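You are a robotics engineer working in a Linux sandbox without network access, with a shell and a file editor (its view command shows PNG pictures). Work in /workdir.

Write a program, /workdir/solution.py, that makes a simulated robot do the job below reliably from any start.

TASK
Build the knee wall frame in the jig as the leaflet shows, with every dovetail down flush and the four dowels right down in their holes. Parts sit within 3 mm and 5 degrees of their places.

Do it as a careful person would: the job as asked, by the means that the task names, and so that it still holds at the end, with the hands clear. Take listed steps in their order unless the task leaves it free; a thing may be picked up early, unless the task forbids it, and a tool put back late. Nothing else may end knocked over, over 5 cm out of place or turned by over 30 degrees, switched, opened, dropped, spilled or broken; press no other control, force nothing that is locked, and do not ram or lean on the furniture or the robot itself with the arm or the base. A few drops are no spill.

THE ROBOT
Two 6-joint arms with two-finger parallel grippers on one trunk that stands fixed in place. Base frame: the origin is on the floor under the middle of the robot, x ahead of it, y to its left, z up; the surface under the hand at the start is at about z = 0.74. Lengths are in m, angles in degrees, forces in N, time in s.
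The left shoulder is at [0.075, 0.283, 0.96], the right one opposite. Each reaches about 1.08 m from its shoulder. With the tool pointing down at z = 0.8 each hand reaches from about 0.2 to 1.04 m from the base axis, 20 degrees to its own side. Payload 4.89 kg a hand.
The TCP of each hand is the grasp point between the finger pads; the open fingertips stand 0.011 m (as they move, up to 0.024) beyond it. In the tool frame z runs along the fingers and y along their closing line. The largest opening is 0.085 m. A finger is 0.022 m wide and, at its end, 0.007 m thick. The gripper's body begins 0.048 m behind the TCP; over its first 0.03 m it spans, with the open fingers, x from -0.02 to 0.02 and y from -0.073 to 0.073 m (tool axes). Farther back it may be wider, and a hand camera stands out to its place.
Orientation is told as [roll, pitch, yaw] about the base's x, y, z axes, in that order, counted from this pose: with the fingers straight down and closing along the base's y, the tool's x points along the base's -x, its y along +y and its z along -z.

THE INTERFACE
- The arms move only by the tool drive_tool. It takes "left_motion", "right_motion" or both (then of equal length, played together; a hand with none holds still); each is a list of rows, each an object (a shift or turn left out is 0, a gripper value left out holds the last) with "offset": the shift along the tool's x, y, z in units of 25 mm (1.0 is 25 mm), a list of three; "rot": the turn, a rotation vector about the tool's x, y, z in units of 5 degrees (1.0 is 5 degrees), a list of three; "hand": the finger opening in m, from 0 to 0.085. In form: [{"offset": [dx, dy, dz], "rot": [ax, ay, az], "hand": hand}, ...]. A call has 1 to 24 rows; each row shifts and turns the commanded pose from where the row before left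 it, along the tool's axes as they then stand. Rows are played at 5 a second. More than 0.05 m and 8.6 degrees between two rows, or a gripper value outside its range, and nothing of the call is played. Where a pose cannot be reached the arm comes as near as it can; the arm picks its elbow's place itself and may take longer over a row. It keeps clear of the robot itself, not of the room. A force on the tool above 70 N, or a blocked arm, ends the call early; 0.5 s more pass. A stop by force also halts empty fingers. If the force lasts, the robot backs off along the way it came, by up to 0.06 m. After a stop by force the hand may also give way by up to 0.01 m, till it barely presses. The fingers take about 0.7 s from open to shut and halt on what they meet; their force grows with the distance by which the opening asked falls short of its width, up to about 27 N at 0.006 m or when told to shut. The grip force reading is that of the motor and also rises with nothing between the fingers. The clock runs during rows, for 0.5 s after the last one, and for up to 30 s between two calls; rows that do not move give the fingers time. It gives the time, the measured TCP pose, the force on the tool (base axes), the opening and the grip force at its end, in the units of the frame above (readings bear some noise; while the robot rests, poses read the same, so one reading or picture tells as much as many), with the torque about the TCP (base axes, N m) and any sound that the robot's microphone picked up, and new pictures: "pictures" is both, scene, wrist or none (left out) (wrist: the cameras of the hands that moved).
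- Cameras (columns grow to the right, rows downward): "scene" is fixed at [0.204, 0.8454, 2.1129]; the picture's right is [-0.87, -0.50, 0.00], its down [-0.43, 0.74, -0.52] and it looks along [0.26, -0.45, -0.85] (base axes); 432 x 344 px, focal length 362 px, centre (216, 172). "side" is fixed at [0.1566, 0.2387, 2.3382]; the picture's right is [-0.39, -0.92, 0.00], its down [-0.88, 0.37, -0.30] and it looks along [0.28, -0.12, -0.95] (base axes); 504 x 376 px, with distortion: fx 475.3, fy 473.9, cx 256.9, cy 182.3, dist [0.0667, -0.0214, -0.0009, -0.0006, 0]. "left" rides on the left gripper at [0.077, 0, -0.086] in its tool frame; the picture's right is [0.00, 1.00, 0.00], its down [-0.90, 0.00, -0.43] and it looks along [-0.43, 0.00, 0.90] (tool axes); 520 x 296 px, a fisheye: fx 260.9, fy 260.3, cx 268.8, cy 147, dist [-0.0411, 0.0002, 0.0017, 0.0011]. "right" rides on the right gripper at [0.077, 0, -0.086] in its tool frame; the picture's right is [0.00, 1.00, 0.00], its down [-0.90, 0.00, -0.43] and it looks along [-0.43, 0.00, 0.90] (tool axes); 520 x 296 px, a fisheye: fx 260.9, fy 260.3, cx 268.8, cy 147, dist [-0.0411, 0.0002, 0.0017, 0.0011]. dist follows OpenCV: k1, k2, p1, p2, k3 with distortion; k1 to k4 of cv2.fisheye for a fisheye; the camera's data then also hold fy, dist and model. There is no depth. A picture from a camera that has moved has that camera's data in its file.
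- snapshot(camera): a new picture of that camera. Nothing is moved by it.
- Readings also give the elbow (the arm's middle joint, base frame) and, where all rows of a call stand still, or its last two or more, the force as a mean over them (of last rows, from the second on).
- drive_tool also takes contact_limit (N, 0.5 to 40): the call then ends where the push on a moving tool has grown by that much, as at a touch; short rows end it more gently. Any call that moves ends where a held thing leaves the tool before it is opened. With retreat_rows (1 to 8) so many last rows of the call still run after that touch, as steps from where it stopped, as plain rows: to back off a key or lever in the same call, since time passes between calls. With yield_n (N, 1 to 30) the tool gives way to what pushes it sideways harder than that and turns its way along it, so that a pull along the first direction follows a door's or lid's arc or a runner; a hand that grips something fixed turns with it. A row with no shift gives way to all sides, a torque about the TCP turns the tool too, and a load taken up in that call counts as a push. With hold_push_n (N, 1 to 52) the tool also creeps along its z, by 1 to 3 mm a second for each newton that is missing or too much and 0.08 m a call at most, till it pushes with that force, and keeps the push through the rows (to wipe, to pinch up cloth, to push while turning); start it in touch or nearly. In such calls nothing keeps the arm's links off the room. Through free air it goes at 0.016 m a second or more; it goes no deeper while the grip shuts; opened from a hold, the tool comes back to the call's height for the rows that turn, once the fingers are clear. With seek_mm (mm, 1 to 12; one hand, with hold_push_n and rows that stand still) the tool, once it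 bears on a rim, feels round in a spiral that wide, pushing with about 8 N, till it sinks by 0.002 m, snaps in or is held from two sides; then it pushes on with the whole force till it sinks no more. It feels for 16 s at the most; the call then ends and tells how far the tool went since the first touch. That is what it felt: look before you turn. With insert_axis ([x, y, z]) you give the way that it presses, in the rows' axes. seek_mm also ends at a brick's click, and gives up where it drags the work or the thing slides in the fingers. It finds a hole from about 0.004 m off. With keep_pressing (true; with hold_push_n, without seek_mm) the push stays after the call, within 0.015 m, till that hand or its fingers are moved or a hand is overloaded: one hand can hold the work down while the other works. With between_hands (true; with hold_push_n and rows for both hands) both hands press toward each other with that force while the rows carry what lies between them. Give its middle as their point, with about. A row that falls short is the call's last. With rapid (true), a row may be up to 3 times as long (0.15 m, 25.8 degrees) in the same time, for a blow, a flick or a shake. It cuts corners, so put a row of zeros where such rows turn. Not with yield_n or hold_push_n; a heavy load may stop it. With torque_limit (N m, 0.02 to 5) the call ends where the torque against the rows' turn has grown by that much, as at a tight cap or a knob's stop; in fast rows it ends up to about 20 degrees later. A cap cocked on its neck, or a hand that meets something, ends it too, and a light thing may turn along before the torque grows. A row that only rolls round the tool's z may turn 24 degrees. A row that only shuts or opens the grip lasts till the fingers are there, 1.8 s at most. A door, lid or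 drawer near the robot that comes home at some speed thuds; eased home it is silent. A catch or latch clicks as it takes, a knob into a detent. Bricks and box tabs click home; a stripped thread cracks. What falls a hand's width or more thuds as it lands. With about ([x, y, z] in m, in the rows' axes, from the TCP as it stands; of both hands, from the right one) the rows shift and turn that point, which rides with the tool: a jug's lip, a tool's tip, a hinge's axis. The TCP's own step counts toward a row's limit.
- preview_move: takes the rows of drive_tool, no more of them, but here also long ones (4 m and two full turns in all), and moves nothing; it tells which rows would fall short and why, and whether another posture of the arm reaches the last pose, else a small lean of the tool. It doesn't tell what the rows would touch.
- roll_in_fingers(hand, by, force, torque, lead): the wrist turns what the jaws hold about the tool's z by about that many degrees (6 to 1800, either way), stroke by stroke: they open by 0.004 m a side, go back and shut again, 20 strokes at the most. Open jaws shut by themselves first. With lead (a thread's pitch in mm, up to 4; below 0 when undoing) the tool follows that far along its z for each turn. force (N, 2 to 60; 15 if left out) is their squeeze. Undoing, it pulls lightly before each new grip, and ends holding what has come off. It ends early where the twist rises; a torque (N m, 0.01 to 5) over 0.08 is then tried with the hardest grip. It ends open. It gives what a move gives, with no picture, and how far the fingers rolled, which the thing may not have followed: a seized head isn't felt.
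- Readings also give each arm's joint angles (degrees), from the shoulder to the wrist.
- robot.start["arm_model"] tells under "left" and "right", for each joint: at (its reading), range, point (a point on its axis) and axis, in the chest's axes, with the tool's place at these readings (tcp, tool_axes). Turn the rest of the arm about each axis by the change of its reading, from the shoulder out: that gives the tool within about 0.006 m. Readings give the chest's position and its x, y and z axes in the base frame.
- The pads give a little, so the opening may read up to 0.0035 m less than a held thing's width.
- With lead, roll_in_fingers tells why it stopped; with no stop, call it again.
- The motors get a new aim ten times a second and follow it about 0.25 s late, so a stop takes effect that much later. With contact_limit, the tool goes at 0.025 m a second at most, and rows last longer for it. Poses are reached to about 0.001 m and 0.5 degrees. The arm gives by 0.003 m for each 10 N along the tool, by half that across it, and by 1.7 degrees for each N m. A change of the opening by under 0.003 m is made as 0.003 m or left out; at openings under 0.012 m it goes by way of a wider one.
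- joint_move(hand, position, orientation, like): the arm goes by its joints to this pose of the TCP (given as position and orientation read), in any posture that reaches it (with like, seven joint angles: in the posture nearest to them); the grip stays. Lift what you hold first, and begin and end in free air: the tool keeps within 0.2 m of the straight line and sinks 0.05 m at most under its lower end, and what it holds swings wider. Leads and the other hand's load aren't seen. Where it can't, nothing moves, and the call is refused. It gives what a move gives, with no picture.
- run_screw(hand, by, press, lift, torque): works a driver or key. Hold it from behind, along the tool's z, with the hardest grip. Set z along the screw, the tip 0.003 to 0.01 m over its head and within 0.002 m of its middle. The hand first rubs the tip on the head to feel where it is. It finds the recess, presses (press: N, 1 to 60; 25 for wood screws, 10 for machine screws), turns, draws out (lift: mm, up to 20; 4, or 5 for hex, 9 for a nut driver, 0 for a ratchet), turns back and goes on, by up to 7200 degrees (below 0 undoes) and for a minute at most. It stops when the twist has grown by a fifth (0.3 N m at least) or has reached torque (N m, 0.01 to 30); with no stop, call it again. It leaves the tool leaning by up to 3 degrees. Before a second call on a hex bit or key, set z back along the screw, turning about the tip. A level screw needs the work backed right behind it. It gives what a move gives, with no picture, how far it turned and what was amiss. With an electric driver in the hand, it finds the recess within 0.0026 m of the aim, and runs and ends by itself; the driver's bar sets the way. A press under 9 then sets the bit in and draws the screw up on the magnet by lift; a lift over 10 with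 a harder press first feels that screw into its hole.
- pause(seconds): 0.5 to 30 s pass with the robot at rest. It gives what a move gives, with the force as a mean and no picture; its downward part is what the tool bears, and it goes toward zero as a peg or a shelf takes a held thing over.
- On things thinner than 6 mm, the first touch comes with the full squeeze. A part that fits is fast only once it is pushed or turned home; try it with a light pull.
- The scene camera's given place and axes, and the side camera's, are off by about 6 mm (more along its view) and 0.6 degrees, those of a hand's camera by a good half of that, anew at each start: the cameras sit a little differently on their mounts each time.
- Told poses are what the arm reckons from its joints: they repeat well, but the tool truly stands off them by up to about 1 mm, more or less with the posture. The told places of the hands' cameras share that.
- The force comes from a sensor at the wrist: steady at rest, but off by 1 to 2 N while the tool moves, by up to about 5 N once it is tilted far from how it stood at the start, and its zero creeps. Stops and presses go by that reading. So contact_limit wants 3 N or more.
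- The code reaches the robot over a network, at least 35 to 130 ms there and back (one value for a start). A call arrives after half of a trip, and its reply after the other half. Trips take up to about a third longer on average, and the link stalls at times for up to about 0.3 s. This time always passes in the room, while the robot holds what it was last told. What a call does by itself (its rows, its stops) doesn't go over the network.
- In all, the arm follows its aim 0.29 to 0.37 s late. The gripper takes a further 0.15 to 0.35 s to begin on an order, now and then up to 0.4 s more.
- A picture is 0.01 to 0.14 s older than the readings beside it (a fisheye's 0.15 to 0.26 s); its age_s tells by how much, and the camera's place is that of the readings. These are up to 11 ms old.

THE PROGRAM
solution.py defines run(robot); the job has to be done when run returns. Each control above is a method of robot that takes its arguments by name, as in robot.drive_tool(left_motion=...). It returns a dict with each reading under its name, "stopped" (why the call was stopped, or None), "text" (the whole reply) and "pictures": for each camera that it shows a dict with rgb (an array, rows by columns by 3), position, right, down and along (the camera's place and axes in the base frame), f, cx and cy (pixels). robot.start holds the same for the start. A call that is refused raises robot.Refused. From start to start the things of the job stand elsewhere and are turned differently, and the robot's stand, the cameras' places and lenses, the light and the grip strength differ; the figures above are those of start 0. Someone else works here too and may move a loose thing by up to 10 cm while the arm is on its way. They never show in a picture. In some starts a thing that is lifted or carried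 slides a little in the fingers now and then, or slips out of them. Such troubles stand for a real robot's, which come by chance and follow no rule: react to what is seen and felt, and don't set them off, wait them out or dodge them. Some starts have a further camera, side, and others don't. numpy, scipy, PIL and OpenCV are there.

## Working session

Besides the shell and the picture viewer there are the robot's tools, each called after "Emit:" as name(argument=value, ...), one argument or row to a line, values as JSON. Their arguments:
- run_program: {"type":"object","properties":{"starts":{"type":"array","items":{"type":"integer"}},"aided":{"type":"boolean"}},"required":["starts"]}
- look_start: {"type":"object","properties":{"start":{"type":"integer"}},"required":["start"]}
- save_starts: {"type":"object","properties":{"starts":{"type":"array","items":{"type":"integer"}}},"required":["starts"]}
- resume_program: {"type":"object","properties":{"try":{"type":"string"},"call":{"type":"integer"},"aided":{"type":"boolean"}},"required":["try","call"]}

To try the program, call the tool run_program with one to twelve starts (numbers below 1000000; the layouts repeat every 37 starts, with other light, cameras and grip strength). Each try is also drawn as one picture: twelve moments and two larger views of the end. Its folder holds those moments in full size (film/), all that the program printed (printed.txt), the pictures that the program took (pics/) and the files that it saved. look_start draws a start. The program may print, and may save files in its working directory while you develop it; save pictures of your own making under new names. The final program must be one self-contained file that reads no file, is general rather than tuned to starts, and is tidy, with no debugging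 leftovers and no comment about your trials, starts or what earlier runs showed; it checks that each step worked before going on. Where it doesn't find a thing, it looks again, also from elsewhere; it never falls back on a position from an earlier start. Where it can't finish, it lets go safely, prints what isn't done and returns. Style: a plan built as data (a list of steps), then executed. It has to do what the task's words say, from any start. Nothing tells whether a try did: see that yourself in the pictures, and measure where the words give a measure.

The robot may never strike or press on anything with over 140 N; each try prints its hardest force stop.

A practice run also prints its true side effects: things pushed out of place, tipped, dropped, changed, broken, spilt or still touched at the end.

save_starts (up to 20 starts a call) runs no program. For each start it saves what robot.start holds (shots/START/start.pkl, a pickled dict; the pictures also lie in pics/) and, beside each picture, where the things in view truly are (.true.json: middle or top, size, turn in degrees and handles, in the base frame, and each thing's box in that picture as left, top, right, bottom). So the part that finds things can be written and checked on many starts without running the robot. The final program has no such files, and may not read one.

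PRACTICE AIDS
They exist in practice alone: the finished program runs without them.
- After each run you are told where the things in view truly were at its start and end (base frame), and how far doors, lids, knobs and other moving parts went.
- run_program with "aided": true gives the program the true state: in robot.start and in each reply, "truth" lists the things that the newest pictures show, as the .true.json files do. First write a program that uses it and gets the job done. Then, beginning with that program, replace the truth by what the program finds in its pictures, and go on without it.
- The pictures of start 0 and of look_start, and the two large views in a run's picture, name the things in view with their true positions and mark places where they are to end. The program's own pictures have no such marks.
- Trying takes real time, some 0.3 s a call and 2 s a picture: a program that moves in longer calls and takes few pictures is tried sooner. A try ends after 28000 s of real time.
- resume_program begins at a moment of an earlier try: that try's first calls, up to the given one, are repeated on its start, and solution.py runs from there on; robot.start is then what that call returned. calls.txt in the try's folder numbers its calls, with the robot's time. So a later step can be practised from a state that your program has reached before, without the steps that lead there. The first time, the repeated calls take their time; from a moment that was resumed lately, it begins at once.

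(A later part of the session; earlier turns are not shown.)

```bash
cd /workdir; cat src/b_vis.py
```

```text
# ---------------------------------------------------------------- pictures

@dataclass(eq=False)
class Camera:
    """What is learnt about a hand camera: the error of its mount and the colour it gives the table."""
    mount: np.ndarray
    grey: np.ndarray


class View:
    """One picture of a hand camera, with the tool's pose at that moment."""

    def __init__(self, camera, picture, tool, opening):
        self.camera, self.lens, self.tool, self.rgb = camera, picture, tool, picture["rgb"]
        axes = np.array([picture["right"], picture["down"], picture["along"]]).T
        self.told = compose(Rotation.from_matrix(axes).as_matrix(), picture["position"])
        self.field = np.zeros(self.rgb.shape[:2], np.uint8)
        cv2.circle(self.field, (round(picture["cx"]), round(picture["cy"])), round(1.04 * picture["f"]), 1, -1)
        self.field[[0, 1, -2, -1]] = self.field[:, [0, 1, -2, -1]] = 0
        self.clear = self.field & ~self._fingers(opening)

    def _fingers(self, opening):
        tip, pad = fingertip_reach(opening), opening / 2
        finger = [(0.013, pad - 0.003, tip + 0.002), (0.013, pad + 0.010, tip + 0.002),
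                  (0.016, pad + 0.015, tip - 0.035), (0.016, pad - 0.003, tip - 0.045)]
        links = [(0.02, pad - 0.001, tip - 0.04), (0.02, pad + 0.034, tip - 0.039),
                 (0.02, 0.075, -0.08), (0.02, 0.006, -0.07)]
        palm = [(0.023, 0, -0.044), (0.023, 0.04, -0.044), (0.023, 0.04, -0.07), (0.023, 0, -0.07)]
        mask = np.zeros_like(self.field)
        for hull, side in product((finger, links, palm), (1, -1)):
            corners = [(k * x, side * y, z) for x, y, z in hull for k in (1, -1)]
            pixels = self.project(apply(inverse(self.pose) @ self.tool, corners))
            cv2.fillConvexPoly(mask, cv2.convexHull(pixels.astype(np.int32)), 1)
        return mask

    @property
    def pose(self):
        return self.told @ self.camera.mount

    @cached_property
    def image(self):
        """The picture in units of the table's grey. Where bright wood is clipped, its blue tells the rest."""
        image = self.rgb / self.camera.grey
        lost = np.maximum(image[..., 2:] * (1.43, 1.23, 1) - image, 0)
        return (image + lost * ramp(self.rgb.astype(float), 240, 254)).astype(np.float32)

    def project(self, points):
        """Pixel indices (column, row) of points in the camera's frame."""
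        lens = self.lens
        radius = np.hypot(points[..., 0], points[..., 1]) + 1e-12
        angle = np.minimum(np.arctan2(radius, points[..., 2]), 1.4)
        scale = angle * np.polyval([*lens["dist"][::-1], 1], angle ** 2) / radius
        return np.stack([lens["cx"] - 0.5 + lens["f"] * scale * points[..., 0],
                         lens["cy"] - 0.5 + lens["fy"] * scale * points[..., 1]], axis=-1).astype(np.float32)

    def look_at(self, points, raw=False):
        """The colour at a grid of points in the base frame, and which of them are in clear view."""
        pixels = self.project(apply(inverse(self.pose), points))
        return (cv2.remap(self.rgb if raw else self.image, pixels, None, cv2.INTER_LINEAR),
                cv2.remap(self.clear, pixels, None, cv2.INTER_NEAREST) > 0)


def table_grey(views):
    grid = Grid((0.7, 0), (0.4, 0.65), 0.01)
    colours = np.vstack([colour[seen] for colour, seen in (view.look_at(grid.at(TABLE), raw=True) for view in views)])
    warmth = colours[:, 0] / (colours[:, 2] + 1e-3)
    cool = colours[warmth < np.median(warmth)]
    low, high = np.percentile(cool[:, 1], (60, 85))
    return np.median(cool[(cool[:, 1] >= low) & (cool[:, 1] <= high)], axis=0)


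# ---------------------------------------------------------------- fitting shapes to edges

@dataclass
class Match:
    """How far (in pixels) the edges in a picture lie from those of a thing, and what moves them."""
    offset: np.ndarray
    weight: np.ndarray
    found: np.ndarray
    crosswise: np.ndarray
    by_thing: np.ndarray
    by_camera: np.ndarray


def step_height(drop, shape, held):
    """How strong an edge is. A held timber lies in the hand's shade, so any change of colour counts."""
    return np.linalg.norm(drop, axis=-1) * 0.7 if held and isinstance(shape, Bar) else drop @ shape.colour


def match_edges(view, image, camera, thing, reach, held):
    """Looks across each of the thing's edges for the strongest step within reach pixels."""
    shape, relative = thing.shape, inverse(camera) @ thing.pose
    edges = shape.edges(inverse(relative)[:3, 3])
    rotation, focal = relative[:3, :3], view.lens["f"]
    points = apply(relative, edges.points)
    pixels = view.project(points)
    seen = cv2.remap(view.field if held else view.clear, pixels[None], None, cv2.INTER_NEAREST)[0] > 0
    if seen.sum() < 4:
        return None
    points, pixels, rays = points[seen], pixels[seen], unit(points[seen])
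    normal = unit(np.cross(rays, edges.along[seen] @ rotation.T))
    normal *= np.sign(np.sum(normal * (edges.outward[seen] @ rotation.T), axis=1))[:, None]
    across = view.project(rays + normal / focal) - pixels
    along = view.project(rays + np.cross(normal, rays) / focal) - pixels
    steps = np.arange(-reach - 1, reach + 1.01, 0.25, dtype=np.float32)
    lines = pixels[:, None] + steps[:, None] * across[:, None]
    profile = sum(cv2.remap(image, lines + k * along[:, None], None, cv2.INTER_CUBIC) for k in (-1, 0, 1)) / 3
    drop = step_height(profile[:, :-6] - profile[:, 6:], shape, held)
    peak = np.clip(drop.argmax(axis=1), 1, drop.shape[1] - 2)
    before, top, after = (drop[np.arange(len(peak)), peak + k] for k in (-1, 0, 1))
    found = (top > shape.contrast) & (top >= before) & (top >= after)
    offset = steps[3:-3][peak] + 0.125 * np.clip((before - after) / (before - 2 * top + after - 1e-9), -1, 1)
    gain = normal * focal / np.linalg.norm(points, axis=1)[:, None]
    own = gain @ rotation
    return Match(offset, edges.weight[seen], found, edges.crosswise[seen],
                 np.c_[own, np.radians(np.cross(edges.points[seen], own))],
                 -np.c_[gain, np.radians(np.cross(points, gain))])


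def fit(views, things, reaches=(6, 4, 3, 2, 2), calibrate=False, held=False):
    """Moves the things, and with calibrate the camera mounts, until their edges lie on those seen.

    Each thing's support is then the share of its edges that the pictures bear out.
    """
    cameras = list(dict.fromkeys(view.camera for view in views))
    wobble = (3e-4,) * 3 + (0.04,) * 3 if len(views) > 1 else (1e-6,) * 6
    mount = (0.004, 0.004, 0.007) + (0.5,) * 3 if calibrate else (1e-6,) * 6
    slack = np.array([thing.slack for thing in things] + [wobble] * len(views) + [mount] * len(cameras))
    twists = np.zeros(slack.shape)
    poses, mounts = [thing.pose for thing in things], [camera.mount for camera in cameras]
    images = [view.image for view in views]
    for reach in reaches:
        normal, gradient = np.diag(slack.ravel() ** -2.0), -(twists / slack ** 2).ravel()
        tally = np.zeros((len(things), 2, 2))
        for (v, view), (t, thing) in product(enumerate(views, len(things)), enumerate(things)):
            match = match_edges(view, images[v - len(things)], view.pose @ twisted(twists[v]), thing, reach, held)
            if match is None:
                continue
            blocks = (t, v, len(things) + len(views) + cameras.index(view.camera))
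            columns = np.concatenate([6 * block + np.arange(6) for block in blocks])
            jacobian = np.hstack([match.by_thing, match.by_camera, match.by_camera])
            scale = reach / 4
            weight = match.weight * match.found / (scale ** 2 + match.offset ** 2)
            normal[np.ix_(columns, columns)] += jacobian.T @ (jacobian * weight[:, None])
            gradient[columns] += jacobian.T @ (weight * match.offset)
            near = match.found & (np.abs(match.offset) < 0.6 * reach)
            np.add.at(tally[t], match.crosswise.astype(int), np.c_[match.weight * near, match.weight])
        twists += np.linalg.solve(normal, gradient).reshape(-1, 6)
        for thing, start, twist, counts in zip(things, poses, twists, tally):
            thing.pose = start @ twisted(twist)
            thing.support = (counts[:, 0] + 0.15) / (counts[:, 1] + 0.3)
        for camera, start, twist in zip(cameras, mounts, twists[-len(cameras):]):
            camera.mount = start @ twisted(twist)


def scan(views, thing, poses, straddle, held=False):
    """Puts the thing at the one of many poses at which its edges show best."""
    poses, scores = np.array(poses), np.zeros((len(poses), 2, 2))
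    for view in views:
        image = cv2.GaussianBlur(view.image, (0, 0), 1.5)
        edges = thing.shape.edges(apply(inverse(thing.pose), view.pose[:3, 3]))
        groups = np.c_[edges.crosswise, ~edges.crosswise] * edges.weight[:, None]
        for first in range(0, len(poses), 1000):
            relative = inverse(view.pose) @ poses[first:first + 1000]
            inner, outer = (view.project((edges.points + k * straddle * edges.outward) @ relative[:, :3, :3].mT
                                         + relative[:, None, :3, 3]) for k in (-1, 1))
            seen = cv2.remap(view.field if held else view.clear, outer, None, cv2.INTER_NEAREST)
            drop = cv2.remap(image, inner, None, cv2.INTER_LINEAR) - cv2.remap(image, outer, None, cv2.INTER_LINEAR)
            strength = np.tanh(step_height(drop, thing.shape, held) / 0.3) * seen
            scores[first:first + 1000] += np.dstack([strength @ groups, seen @ groups])
    thing.pose = poses[np.sum(scores[..., 0] / (scores[..., 1] + 3), axis=1).argmax()]


def tipped_poses(tool, grip, play):
    """The ways in which a held thing can have both shifted and tipped between the pads."""
    shifts = np.zeros((41, 19, 4, 4))
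    shifts[..., 0, 3], shifts[..., 2, 3] = np.mgrid[-play:play:41j, -0.012:0.024:19j]
    return tool @ np.vstack([shifts.reshape(-1, 4, 4) + pose(pitch=pitch) for pitch in range(-30, 31, 2)]) @ grip


def find_held(view, shape, grip):
    """The part between the pads: where it was, else slid, else tipped. None if it cannot be made out."""
    last, found = view.tool @ grip, []
    searches = [(lambda: [last], 0), (lambda: [raised(last, rise) for rise in np.arange(-0.016, 0.024, 0.0005)], 0.05),
                (lambda: tipped_poses(view.tool, grip, min(shape.length / 2, 0.03)), 0.3)]
    for poses, handicap in searches:
        trusted = shape.kind is DOWEL and handicap < 0.1
        held = Thing(shape, last, (0.0002, 0.0005, 0.003, 0.3, 0.3, 0.3) if trusted else (0.003, 0.0005, 0.003, 0.3, 3, 0.3))
        scan([view], held, poses(), 0.0012, held=True)
        fit([view], [held], (6, 4, 3, 2, 2), held=True)
        found.append((min(held.support) - handicap, held))
        if min(held.support) > 0.7:
            break
    score, held = max(found, key=lambda entry: entry[0])
    return held if score > 0.4 else None


def find_hole(view, seat):
    """The dowel's seat, moved onto the hole that is seen there."""
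    hole = Thing(HOLE, raised(seat, HOLE_DEPTH - DOWEL_LENGTH), (0.003, 0.003) + (1e-5,) * 4)
    fit([view], [hole], (5, 3, 2, 2))
    return raised(hole.pose, DOWEL_LENGTH - HOLE_DEPTH) if min(hole.support) > 0.6 else seat


# ---------------------------------------------------------------- searching the table

class Grid:
    """A level raster over the table: rows run along y, columns along x."""

    def __init__(self, middle, half_size, cell=0.002):
        self.cell, self.corner = cell, np.subtract(middle, half_size)
        self.xy = np.dstack(np.meshgrid(*(np.arange(0, 2 * half, cell) for half in half_size))) + self.corner

    def at(self, z):
        return np.dstack([self.xy, np.full(self.xy.shape[:2], z)]).astype(np.float32)

    def fill(self, layer, corners, value):
        cv2.fillPoly(layer, [np.round((corners[:, :2] - self.corner) / self.cell).astype(np.int32)], value)

    def mean(self, layer, corners):
        mask = np.zeros(layer.shape, np.uint8)
        self.fill(mask, corners, 1)
        return cv2.mean(layer, mask)[0]


def woodiness(colour):
    return ramp(colour[..., 0] - 0.4 * colour[..., 2], 0.7, 1.05)


def yellowness(colour):
    return ramp((colour[..., 1] - colour[..., 2]) / (colour[..., 1] + 0.2), 0.3, 0.45)


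def orangeness(colour):
    return ramp((colour[..., 0] - colour[..., 1]) / (colour[..., 0] + 0.4), 0.15, 0.22)


def evidence(views, points, quality):
    """A colour quality at a grid of points, one layer for each view; not a number where unseen."""
    return np.array([np.where(seen, quality(colour), np.nan) for colour, seen in
                     (view.look_at(points) for view in views)], np.float32)


def agreed(layers):
    """What the views that see a point agree on, but for one in many: only a surface at that very point passes."""
    ranked = np.sort(layers, axis=0)
    return np.nan_to_num(np.where(np.isfinite(layers).sum(axis=0) > 4, ranked[1], ranked[0]))


def averaged(layers):
    return np.nansum(layers, axis=0) / (np.isfinite(layers).sum(axis=0) + 0.3)


def find_jig(views):
    grid = Grid((0.65, 0), (0.5, 0.7), 0.004)
    yellow = averaged(evidence(views, grid.at(BOARD + 0.018), yellowness)).astype(np.float32)
    stencil, best = Grid((0, 0), (0.362, 0.362), grid.cell), (0.4, None)
    for yaw in range(-44, 45, 2):
        kernel = np.zeros(stencil.xy.shape[:2], np.float32)
        for outline in JIG.outlines:
            stencil.fill(kernel, apply(pose(yaw=yaw), np.pad(outline, ((0, 0), (0, 1)))), 1)
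        _, score, _, (column, row) = cv2.minMaxLoc(cv2.filter2D(yellow, -1, kernel / kernel.sum()))
        if score > best[0]:
            best = score, Thing(JIG, pose(*grid.xy[row, column], FRAME_TOP, yaw=yaw))
    return best[1]


def find_leaflet(views, jig):
    """Looks for the leaflet in the strip of table behind the jig."""
    places = product(np.arange(0.24, 0.44, 0.008), np.arange(-0.1, 0.45, 0.008), range(-12, 13, 3))
    poses = [jig.pose @ pose(x, y, TABLE - FRAME_TOP, yaw=yaw) for x, y, yaw in places]
    leaflet = Thing(LEAFLET, poses[0])
    scan(views, leaflet, poses, 0.006)
    fit(views, [leaflet])
    return leaflet


def bar_scores(layer, cell, length, width):
    """For each cell, how well a bar along x with its middle there explains the layer."""
    def band(long, wide, dx=0.0, dy=0.0):
        size = tuple(2 * round(side / cell / 2 - 0.5) + 1 for side in (long, wide))
        return np.roll(cv2.blur(layer, size), (round(dy / cell), round(dx / cell)), axis=(0, 1))

    inside = np.minimum(*(band(length / 2 - 0.015, width - 0.01, k * (length / 4 - 0.008)) for k in (1, -1)))
    tips = sum(band(0.01, 0.014, k * (length / 2 - 0.008)) - band(0.01, 0.014, k * (length / 2 + 0.007))
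               for k in (1, -1))
    sides = sum(band(length - 0.03, 0.006, 0, k * (width / 2 + 0.005)) for k in (1, -1))
    return 0.6 * inside + 0.2 * tips - 0.35 * sides


def find_bars(grid, layer, length, width=WIDTH):
    """Yields (score, x, y, yaw) of the best places for a bar of this size, the best first."""
    rows, columns = np.nonzero(cv2.erode(layer, np.ones((7, 7))) > 0.5)
    if not len(rows):
        return []
    found = []
    for yaw in np.arange(0, 180, np.clip(0.8 / length, 1.5, 6)):
        turn = cv2.getRotationMatrix2D((0, 0), yaw, 1)
        cells = np.c_[columns, rows] @ turn[:, :2].T
        turn[:, 2] = 40 - cells.min(axis=0)
        size = np.ptp(cells, axis=0).astype(int) + 80
        scores = bar_scores(cv2.warpAffine(layer, turn, tuple(size)), grid.cell, length, width)
        peaks = np.argwhere((scores > 0.5) & (scores == cv2.dilate(scores, np.ones((15, 15)))))
        places = (peaks[:, ::-1] - turn[:, 2]) @ turn[:, :2] * grid.cell + grid.corner
        found += [(scores[tuple(peak)], *place, yaw) for peak, place in zip(peaks, places)]
    return sorted(found, reverse=True)


def socket_pattern(views, thing):
    """How much darker the places of the thing's sockets are than those where it should have none."""
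    places = list(product({x for x, _ in thing.shape.sockets} | {0}, (1, -1)))
    if thing.shape is END_STUD:
        places += product((-0.088, 0.088), (1, -1))
    patch = np.array(list(product((-0.004, 0, 0.004), (0.009, 0.012), (0,))))
    points = np.array([apply(thing.pose, patch * (1, side, 1) + (x, 0, 0)) for x, side in places], np.float32)
    light = averaged(evidence(views, points, lambda colour: colour[..., 0]))
    light, cut = light.mean(axis=1), np.array([place in thing.shape.sockets for place in places])
    if not cut.any():
        return 1.0
    return float(np.mean(light[~cut]) + np.min(light[~cut])) / 2 - np.mean(light[cut])


def find_timbers(views, grid, wanted, known):
    """Timbers of the wanted shapes that stand upright on the table."""
    top, timbers = TABLE + HEIGHT, []
    layer = agreed(evidence(views, grid.at(top), woodiness))
    for thing in known:
        grid.fill(layer, footprint(thing, 0.004), 0)
    for length in sorted({shape.length for shape in wanted}, reverse=True):
        shapes = [shape for shape in dict.fromkeys(wanted) if shape.length == length]
        missing = sum(shape.length == length for shape in wanted)
        for _, x, y, yaw in find_bars(grid, layer, length):
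            options = [Thing(shape, pose(x, y, top, yaw=yaw + turn)) for shape in shapes for turn in (0, 180)]
            if not missing or grid.mean(layer, footprint(options[0], -0.012)) < 0.6:
                continue
            timber = max(options, key=lambda option: socket_pattern(views, option))
            fit(views, [timber])
            if min(timber.support) > 0.7:
                grid.fill(layer, footprint(timber, 0.004), 0)
                timbers.append(timber)
                missing -= 1
    return timbers


def find_racked_dowels(views, grid, known):
    """Dowels that stand in the rack: thin orange things that all views see at one spot."""
    layer = np.mean([averaged(evidence(views, grid.at(RACKED_DOWEL_TOP - depth), orangeness))
                     for depth in (0.008, 0.018, 0.028)], axis=0).astype(np.float32)
    for thing in known:
        grid.fill(layer, footprint(thing, 0.008), 0)
    spots = cv2.blur(layer, (3, 3)) - cv2.blur(layer, (17, 17))
    dowels = []
    for row, column in np.argwhere((spots > 0.45) & (spots == cv2.dilate(spots, np.ones((13, 13))))):
        dowel = Thing(RACKED_DOWEL, pose(*grid.xy[row, column], RACKED_DOWEL_TOP), (0.005, 0.005) + (1e-5,) * 4)
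        fit(views, [dowel], (3, 2, 2))
        if dowel.support[0] > 0.65:
            dowels.append(dowel)
    return dowels


# ---------------------------------------------------------------- searching for what has fallen

def relief(views, grid):
    """Points on wooden surfaces, each at the height at which the views agree best on the grain."""
    def features(view):
        image = view.image
        light = np.log(image.mean(axis=2) + 0.1)
        grain = cv2.GaussianBlur(light, (0, 0), 0.7) - cv2.GaussianBlur(light, (0, 0), 3)
        grain /= np.sqrt(cv2.GaussianBlur(grain ** 2, (0, 0), 3) + 1e-4)
        wood = ramp((image[..., 0] - image[..., 2]) / (image[..., 0] + 0.1), 0.08, 0.16) * ramp(image[..., 0], 0.45, 0.7)
        return np.dstack([grain, wood, light, view.clear]).astype(np.float32)

    images, heights, scores = [features(view) for view in views], np.arange(TABLE + 0.02, TABLE + 0.17, 0.002), []
    for z in heights:
        pixels = [view.project(apply(inverse(view.pose).astype(np.float32), grid.at(z))) for view in views]
        samples = np.array([cv2.remap(image, where, None, cv2.INTER_LINEAR) for image, where in zip(images, pixels)])
        grain, wood, light, clear = np.moveaxis(samples, -1, 0)
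        seen = (clear > 0.99).astype(np.float32)
        count, own = seen.sum(axis=0), (seen * grain ** 2).sum(axis=0)
        pairs = np.maximum(count - 1, 1)
        alike = cv2.blur(((seen * grain).sum(axis=0) ** 2 - own) / pairs, (7, 7)) / (cv2.blur(own, (7, 7)) + 0.3)
        spread = np.sqrt((seen * (light - (seen * light).sum(axis=0) / (pairs + 1)) ** 2).sum(axis=0) / pairs)
        scores.append((alike - cv2.blur(spread, (3, 3))) * ((seen * (1 - wood)).sum(axis=0) < 0.7) * (count >= 3))
    return np.dstack([grid.xy, heights[np.argmax(scores, axis=0)]]), np.max(scores, axis=0) > 0.4


def main_plane(points):
    """The pose of the plane, facing up, on which most of the points lie, and those points in it."""
    triples = points[np.random.default_rng(0).integers(len(points), size=(300, 3))]
    normals = unit(np.cross(triples[:, 1] - triples[:, 0], triples[:, 2] - triples[:, 0]))
    close = np.abs(normals @ points.T - np.sum(normals * triples[:, 0], axis=1)[:, None]) < 0.002
    near = close[np.argmax(close.sum(axis=1) * (np.abs(normals[:, 2]) > 0.6))]
    for _ in range(3):
        middle = points[near].mean(axis=0)
        along, _, normal = np.linalg.svd(points[near] - middle, full_matrices=False)[2]
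        near = np.abs((points - middle) @ normal) < 0.0025
    normal = normal * np.sign(normal[2])
    plane = compose(np.c_[along, np.cross(normal, along), normal], middle)
    return plane, apply(inverse(plane), points[near])


def cover_with(points, shapes, cell):
    """For each shape, the poses in the points' plane at which its upper face covers them best."""
    placings = []
    turns = np.arange(-4, 4.1, 1) if np.ptp(points[:, 0]) > 0.17 else np.arange(0, 180, 3)
    for shape in shapes:
        size = tuple(2 * round(side / cell / 2 - 0.5) + 1 for side in (shape.body, shape.width))
        options = []
        for turn in turns:
            cells = apply(pose(yaw=-turn), points)[:, :2] / cell
            corner = cells.min(axis=0) - size
            layer = np.zeros((np.ptp(cells, axis=0) + 2 * np.array(size)).astype(int)[::-1], np.float32)
            np.add.at(layer, tuple(np.round(cells - corner).astype(int).T[::-1]), 1)
            inside = cv2.GaussianBlur(cv2.boxFilter(layer, -1, size, normalize=False), (0, 0), 1.5)
            _, count, _, place = cv2.minMaxLoc(inside)
            options.append((count / (np.prod(size) + len(points) - count), turn, *(place + corner) * cell))
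        best = max(options)
        across = [option for option in options if abs(wrap(2 * (option[1] - best[1]))) > 120]
        placings += [(score, shape, pose(yaw=turn) @ pose(x, y)) for score, turn, x, y in [best, max(across or [best])]]
    return placings


def top_side_pattern(views, thing):
    """For a timber on its side: how much more its +y side than its -y side looks like its top."""
    timber, scores = thing.shape.kind, []
    for side in (1, -1):
        if timber.tails:
            patch = product((-1, 1), (0.007, 0.01), (0.016, 0.021, 0.026))
            points = [[(end * (timber.body / 2 + x), side * y, -0.008) for end, x, y in patch]]
            scores.append(agreed(evidence(views, apply(thing.pose, points).astype(np.float32), woodiness)).mean())
            continue
        facing = [view for view in views if side * apply(inverse(thing.pose), view.pose[:3, 3])[1] > 0.07]
        rows = [(side * HEIGHT / 2, -0.008), (side * HEIGHT / 2, -0.03), (side * 0.02, 0)]
        points = [[(x + dx, y, z) for (x, _), dx in product(timber.sockets[1:4], (-0.025, 0, 0.025))] for y, z in rows]
        light = averaged(evidence(facing or views, apply(thing.pose, points).astype(np.float32), lambda c: c[..., 0]))
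        light = light.reshape(3, -1, 3)
        scores.append(np.max(np.mean(1 - light[..., 1] / (light[..., ::2].mean(axis=2) + 0.05), axis=1)))
    return scores[0] - scores[1]


def identify(views, plane, placings, obstacles):
    """Of the timbers that could lie at these places, the one that the edges bear out best."""
    best, found = max(score for score, _, _ in placings), []
    for score, shape, place in placings:
        if score < max(0.8 * best, 0.3):
            continue
        for turn in (0, 180):
            thing = Thing(shape, plane @ place @ pose(yaw=turn), ANY_WAY)
            scan(views, thing, [thing.pose @ pose(shift) for shift in np.arange(-1, 1, 0.02) * shape.body / 5], 0.002)
            fit(views, [thing], (5, 4, 3, 2, 2))
            if isinstance(shape, Timber):
                pattern = 0.1 + 0.2 * np.clip(socket_pattern(views, thing), -0.5, 0.5) * bool(shape.sockets)
            else:
                pattern = 0.2 * top_side_pattern(views, thing) if shape is shape.kind.on_side else 0
            if min(thing.support) > 0.45 and obstacles.room(thing.pose, bulk(shape, 0.016)) > 0.002:
                found.append((np.sum(thing.support) + score + pattern, thing))
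    return max(found, key=lambda entry: entry[0])[1] if found else None


def find_strays(views, grid, wanted, known):
    """Timbers of the wanted shapes that lie any way, and the middles of wood that could not be made out."""
    points, sure = relief(views, grid)
    sure[sure] = Obstacles(known).distances(points[sure]) > 0.004
    strays, unknown, wanted = [], [], list(wanted)
    while wanted:
        solid = cv2.morphologyEx(sure.astype(np.uint8), cv2.MORPH_OPEN, np.ones((3, 3)))
        _, labels = cv2.connectedComponents(cv2.dilate(solid, np.ones((5, 5))))
        sizes = np.bincount(labels[solid > 0], minlength=1)
        if sizes.max() < 200:
            break
        heap = (labels == sizes.argmax()) & (solid > 0)
        plane, face = main_plane(points[heap])
        shapes = [shape for timber in dict.fromkeys(wanted) for shape in (timber, timber.on_side, timber.upside_down)]
        stray = identify(views, plane, cover_with(face, shapes, grid.cell), Obstacles(known + strays))
        if stray:
            sure[sure] = Obstacles([stray]).distances(points[sure]) > 0.006
            wanted.remove(stray.shape.kind)
            strays.append(stray)
        if not stray or sure[heap].mean() > 0.8:
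            sure &= ~heap
            unknown.append(plane[:3, 3])
    return strays, unknown


def levelled(views, thing):
    """The thing laid exactly flat, if it lies on the table or the board."""
    level = level_under(thing)
    if level is not None:
        thing = Thing(thing.shape, pose(*thing.pose[:2, 3], level + thing.shape.height, yaw=heading(thing.pose)))
        fit(views, [thing], (3, 2, 2))
    return thing


def open_views(views, thing, obstacles):
    """The views in which nothing stands in front of the thing."""
    def hidden_share(eye):
        edges = thing.shape.edges(apply(inverse(thing.pose), eye))
        return obstacles.hide(eye, apply(thing.pose, edges.points)).mean()

    return [view for view in views if hidden_share(view.pose[:3, 3]) < 0.2]


def orange_clouds(views, grid, obstacles):
    """Clouds of points that look orange in all views that can see them, the largest first."""
    points = np.array([grid.at(z) for z in np.arange(TABLE, FRAME_TOP + DOWEL_LENGTH, grid.cell)])
    layers = np.stack([evidence(views, level, orangeness) for level in points], axis=1)
    orange = np.nansum(layers, axis=0) > 1.5
    layers, likely = layers[:, orange], points[orange]
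    layers[np.array([obstacles.hide(view.pose[:3, 3], likely) for view in views])] = np.nan
    orange[orange] = (averaged(layers) > 0.7) & (np.nansum(layers, axis=0) > 1.5) & (obstacles.distances(likely) > 0.002)
    labels, _ = ndimage.label(orange)
    sizes = np.bincount(labels[orange])
    return [points[labels == label] for label in np.argsort(-sizes)[:5] if sizes[label] > 60]


def find_fallen_dowels(views, grid, known):
    """Dowels that lie, lean or stand anywhere."""
    obstacles, dowels = Obstacles(known), []
    for cloud in orange_clouds(views, grid, obstacles):
        middle = cloud.mean(axis=0)
        axis = np.linalg.svd(cloud - middle, full_matrices=False)[2][0]
        x, y, z = axis * np.sign(axis[2] + 1e-9)
        start = pose(*middle, pitch=-np.degrees(np.arcsin(z)), yaw=np.degrees(np.arctan2(y, x))) @ pose(z=DOWEL_RADIUS)
        dowel = Thing(LYING_DOWEL, start, (0.005, 0.003, 0.005, 0.01, 8, 5))
        seen_from = open_views(views, dowel, obstacles)
        if len(seen_from) < 2:
            continue
        shifts = product(np.arange(-0.02, 0.021, 0.002), np.arange(-0.015, 0.01, 0.003), range(-15, 16, 5))
        scan(seen_from, dowel, [start @ pose(x, 0, z, pitch=pitch) for x, z, pitch in shifts], 0.002)
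        fit(seen_from, [dowel], (4, 3, 2, 2))
        if min(dowel.support) > 0.55 and not any(np.linalg.norm((d.pose - dowel.pose)[:3, 3]) < 0.01 for d in dowels):
            upright = dowel.pose[2, 0] > 0.9
            dowels.append(Thing(DOWEL, dowel.pose @ LYING_DOWEL.standing) if upright else levelled(seen_from, dowel))
    return dowels
```

```bash
cd /workdir; cat src/c_arm.py
```

```text
# ---------------------------------------------------------------- arms

class Setback(Exception):
    """A step did not go as it should."""


def backed_off(tool, distance):
    return tool @ pose(z=-distance)


def yaw_and_lean(tool):
    """Splits the tool's orientation into a turn about the vertical and a lean (a rotation vector)."""
    x, y, z, w = Rotation.from_matrix((tool @ FINGERS_DOWN)[:3, :3]).as_quat()
    yaw = np.degrees(2 * np.arctan2(z, w))
    return yaw, twist_between(pose(yaw=yaw), tool @ FINGERS_DOWN)[3:]


class Arm:
    """One arm with its gripper and camera. Both arms share the robot's latest reply."""

    def __init__(self, robot, name, reply):
        self.robot, self.name, self.reply = robot, name, reply
        self.side = 1 if name == "left" else -1
        self.camera = Camera(np.eye(4), np.ones(3))
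        model = robot.start["arm_model"][name]
        self.real_joints = np.any(model["axis"], axis=1)
        self.axes = unit(np.array(model["axis"])[self.real_joints])
        self.pivots = np.array(model["point"])[self.real_joints] + reply["chest position"]
        self.rest = np.array(model["at"])[self.real_joints]
        self.limits = np.array(model["range"])[self.real_joints] + (4, -4)
        self.limits[2, 0] = 18
        self.rest_tool = compose(np.array(model["tool_axes"]).T, np.add(model["tcp"], reply["chest position"]))

    def reading(self, name):
        return self.reply[f"{self.name}_{name}"]

    @property
    def tool(self):
        return pose(*self.reading("position"), *self.reading("orientation")) @ FINGERS_DOWN

    def joints_for(self, tool):
        """Joint angles for a tool pose, and whether they reach it with the wrist clear of table and trunk."""
        joints, weight = self.rest.copy(), np.array([1, 1, 1, 0.005, 0.005, 0.005])
        for _ in range(30):
            chain, axes, pivots = np.eye(4), [], []
            for axis, pivot, angle in zip(self.axes, self.pivots, joints - self.rest):
                axes.append(chain[:3, :3] @ axis)
                pivots.append(apply(chain, pivot))
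                turn = cv2.Rodrigues(axis * np.radians(angle))[0]
                chain = chain @ compose(turn, pivot - turn @ pivot)
            now = chain @ self.rest_tool
            error = (twist_between(now, tool).reshape(2, 3) @ now[:3, :3].T).ravel() * weight
            if np.abs(error).max() < 2e-4:
                break
            jacobian = np.c_[np.radians(np.cross(axes, now[:3, 3] - pivots)), axes].T * weight[:, None]
            change = np.linalg.solve(jacobian.T @ jacobian + 3e-8 * np.eye(6), jacobian.T @ error)
            joints += change * min(1, 30 / np.abs(change).max())
            joints[2] = max(joints[2], 3)
        joints[5] = wrap(joints[5])
        within = np.all((joints > self.limits[:, 0]) & (joints < self.limits[:, 1]))
        clear = np.min(pivots[:5], axis=0)[2] > LOWEST_WRIST and backed_off(tool, HAND_LENGTH)[0, 3] > NEAREST_WRIST
        return joints, bool(within and clear and np.abs(error).max() < 2e-4)

    def reaches(self, *tools):
        return all(self.joints_for(tool)[1] for tool in tools)

    def _line(self, start, goal, stride):
        """Poses on a straight line, turning the way round that the last joint allows."""
        (yaw, lean), (goal_yaw, goal_lean) = yaw_and_lean(start), yaw_and_lean(goal)
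        sense = -np.sign(self.axes[5] @ self.rest_tool[:3, 2])
        wrist_turn = sense * (self.joints_for(goal)[0][5] - self.joints_for(start)[0][5])
        turn, shift = wrist_turn + wrap(goal_yaw - yaw - wrist_turn), goal[:3, 3] - start[:3, 3]
        count = max(np.linalg.norm(shift) / stride, np.hypot(turn, np.linalg.norm(goal_lean - lean)) / 7.5, 1)
        return [pose(*start[:3, 3] + k * shift, yaw=yaw + k * turn)
                @ twisted(np.r_[0, 0, 0, lean + k * (goal_lean - lean)]) @ FINGERS_DOWN
                for k in np.linspace(0, 1, int(np.ceil(count)) + 1)[1:]]

    def path(self, goals, stride):
        poses = [self.tool]
        for goal in goals:
            poses += self._line(poses[-1], goal, stride)
        return poses

    def _drive(self, rows, **options):
        try:
            self.reply.update(self.robot.drive_tool(**{f"{self.name}_motion": rows}, **options))
        except self.robot.Refused as refusal:
            raise Setback(f"the {self.name} arm refused a move: {refusal}") from refusal
        return self.reply["stopped"]

    def _follow(self, goals, stride, opening=None, **options):
        """Goes through the goals and tells why it stopped early, if it did."""
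        path = self.path(goals, stride)
        twists = [twist_between(*pair) for pair in zip(path, path[1:] + path[-1:])]
        rows = [{"offset": (twist[:3] / 0.025).tolist(), "rot": (twist[3:] / 5).tolist()} for twist in twists]
        if opening is not None:
            rows[0]["hand"] = opening
        for first in range(0, len(rows), 24):
            stopped = self._drive(rows[first:first + 24], **options)
            if stopped:
                return stopped
        return None

    def move(self, *goals, stride=0.04, opening=None):
        stopped = self._follow(goals, stride, opening)
        if stopped:
            raise Setback(f"the {self.name} arm was stopped: {stopped}")

    def settle(self, goal):
        """Moves to the goal and takes up what error is left."""
        for _ in range(3):
            self.move(goal, stride=0.02)
            error = np.abs(twist_between(self.tool, goal))
            if error[:3].max() < 0.0007 and error[3:].max() < 0.4:
                return
        if error[:3].max() > 0.003 or error[3:].max() > 1.5:
            raise Setback(f"the {self.name} arm does not get to its goal")

    def feel(self, *goals, force, stride=0.003):
        """Moves gently through the goals and tells whether something stopped it."""
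        return bool(self._follow(goals, stride, contact_limit=force))

    def set_fingers(self, opening):
        self._drive([{"hand": opening}, {}])

    def look(self):
        self._drive([{}], pictures="wrist")
        return View(self.camera, self.reply["pictures"][self.name], self.tool, self.reading("finger_gap"))

    def rise(self):
        """Draws the empty hand back along its fingers and takes it up, drawn in where its reach demands."""
        if self.tool[2, 3] < TRAVEL_HEIGHT - 0.01:
            clear = backed_off(self.tool, min(0.05, TRAVEL_HEIGHT - self.tool[2, 3]))
            goal = raised(clear, TRAVEL_HEIGHT - clear[2, 3])
            while not self.reaches(goal) and goal[0, 3] > 0.6:
                goal = pose(x=-0.02) @ goal
            self.move(clear, goal)
```

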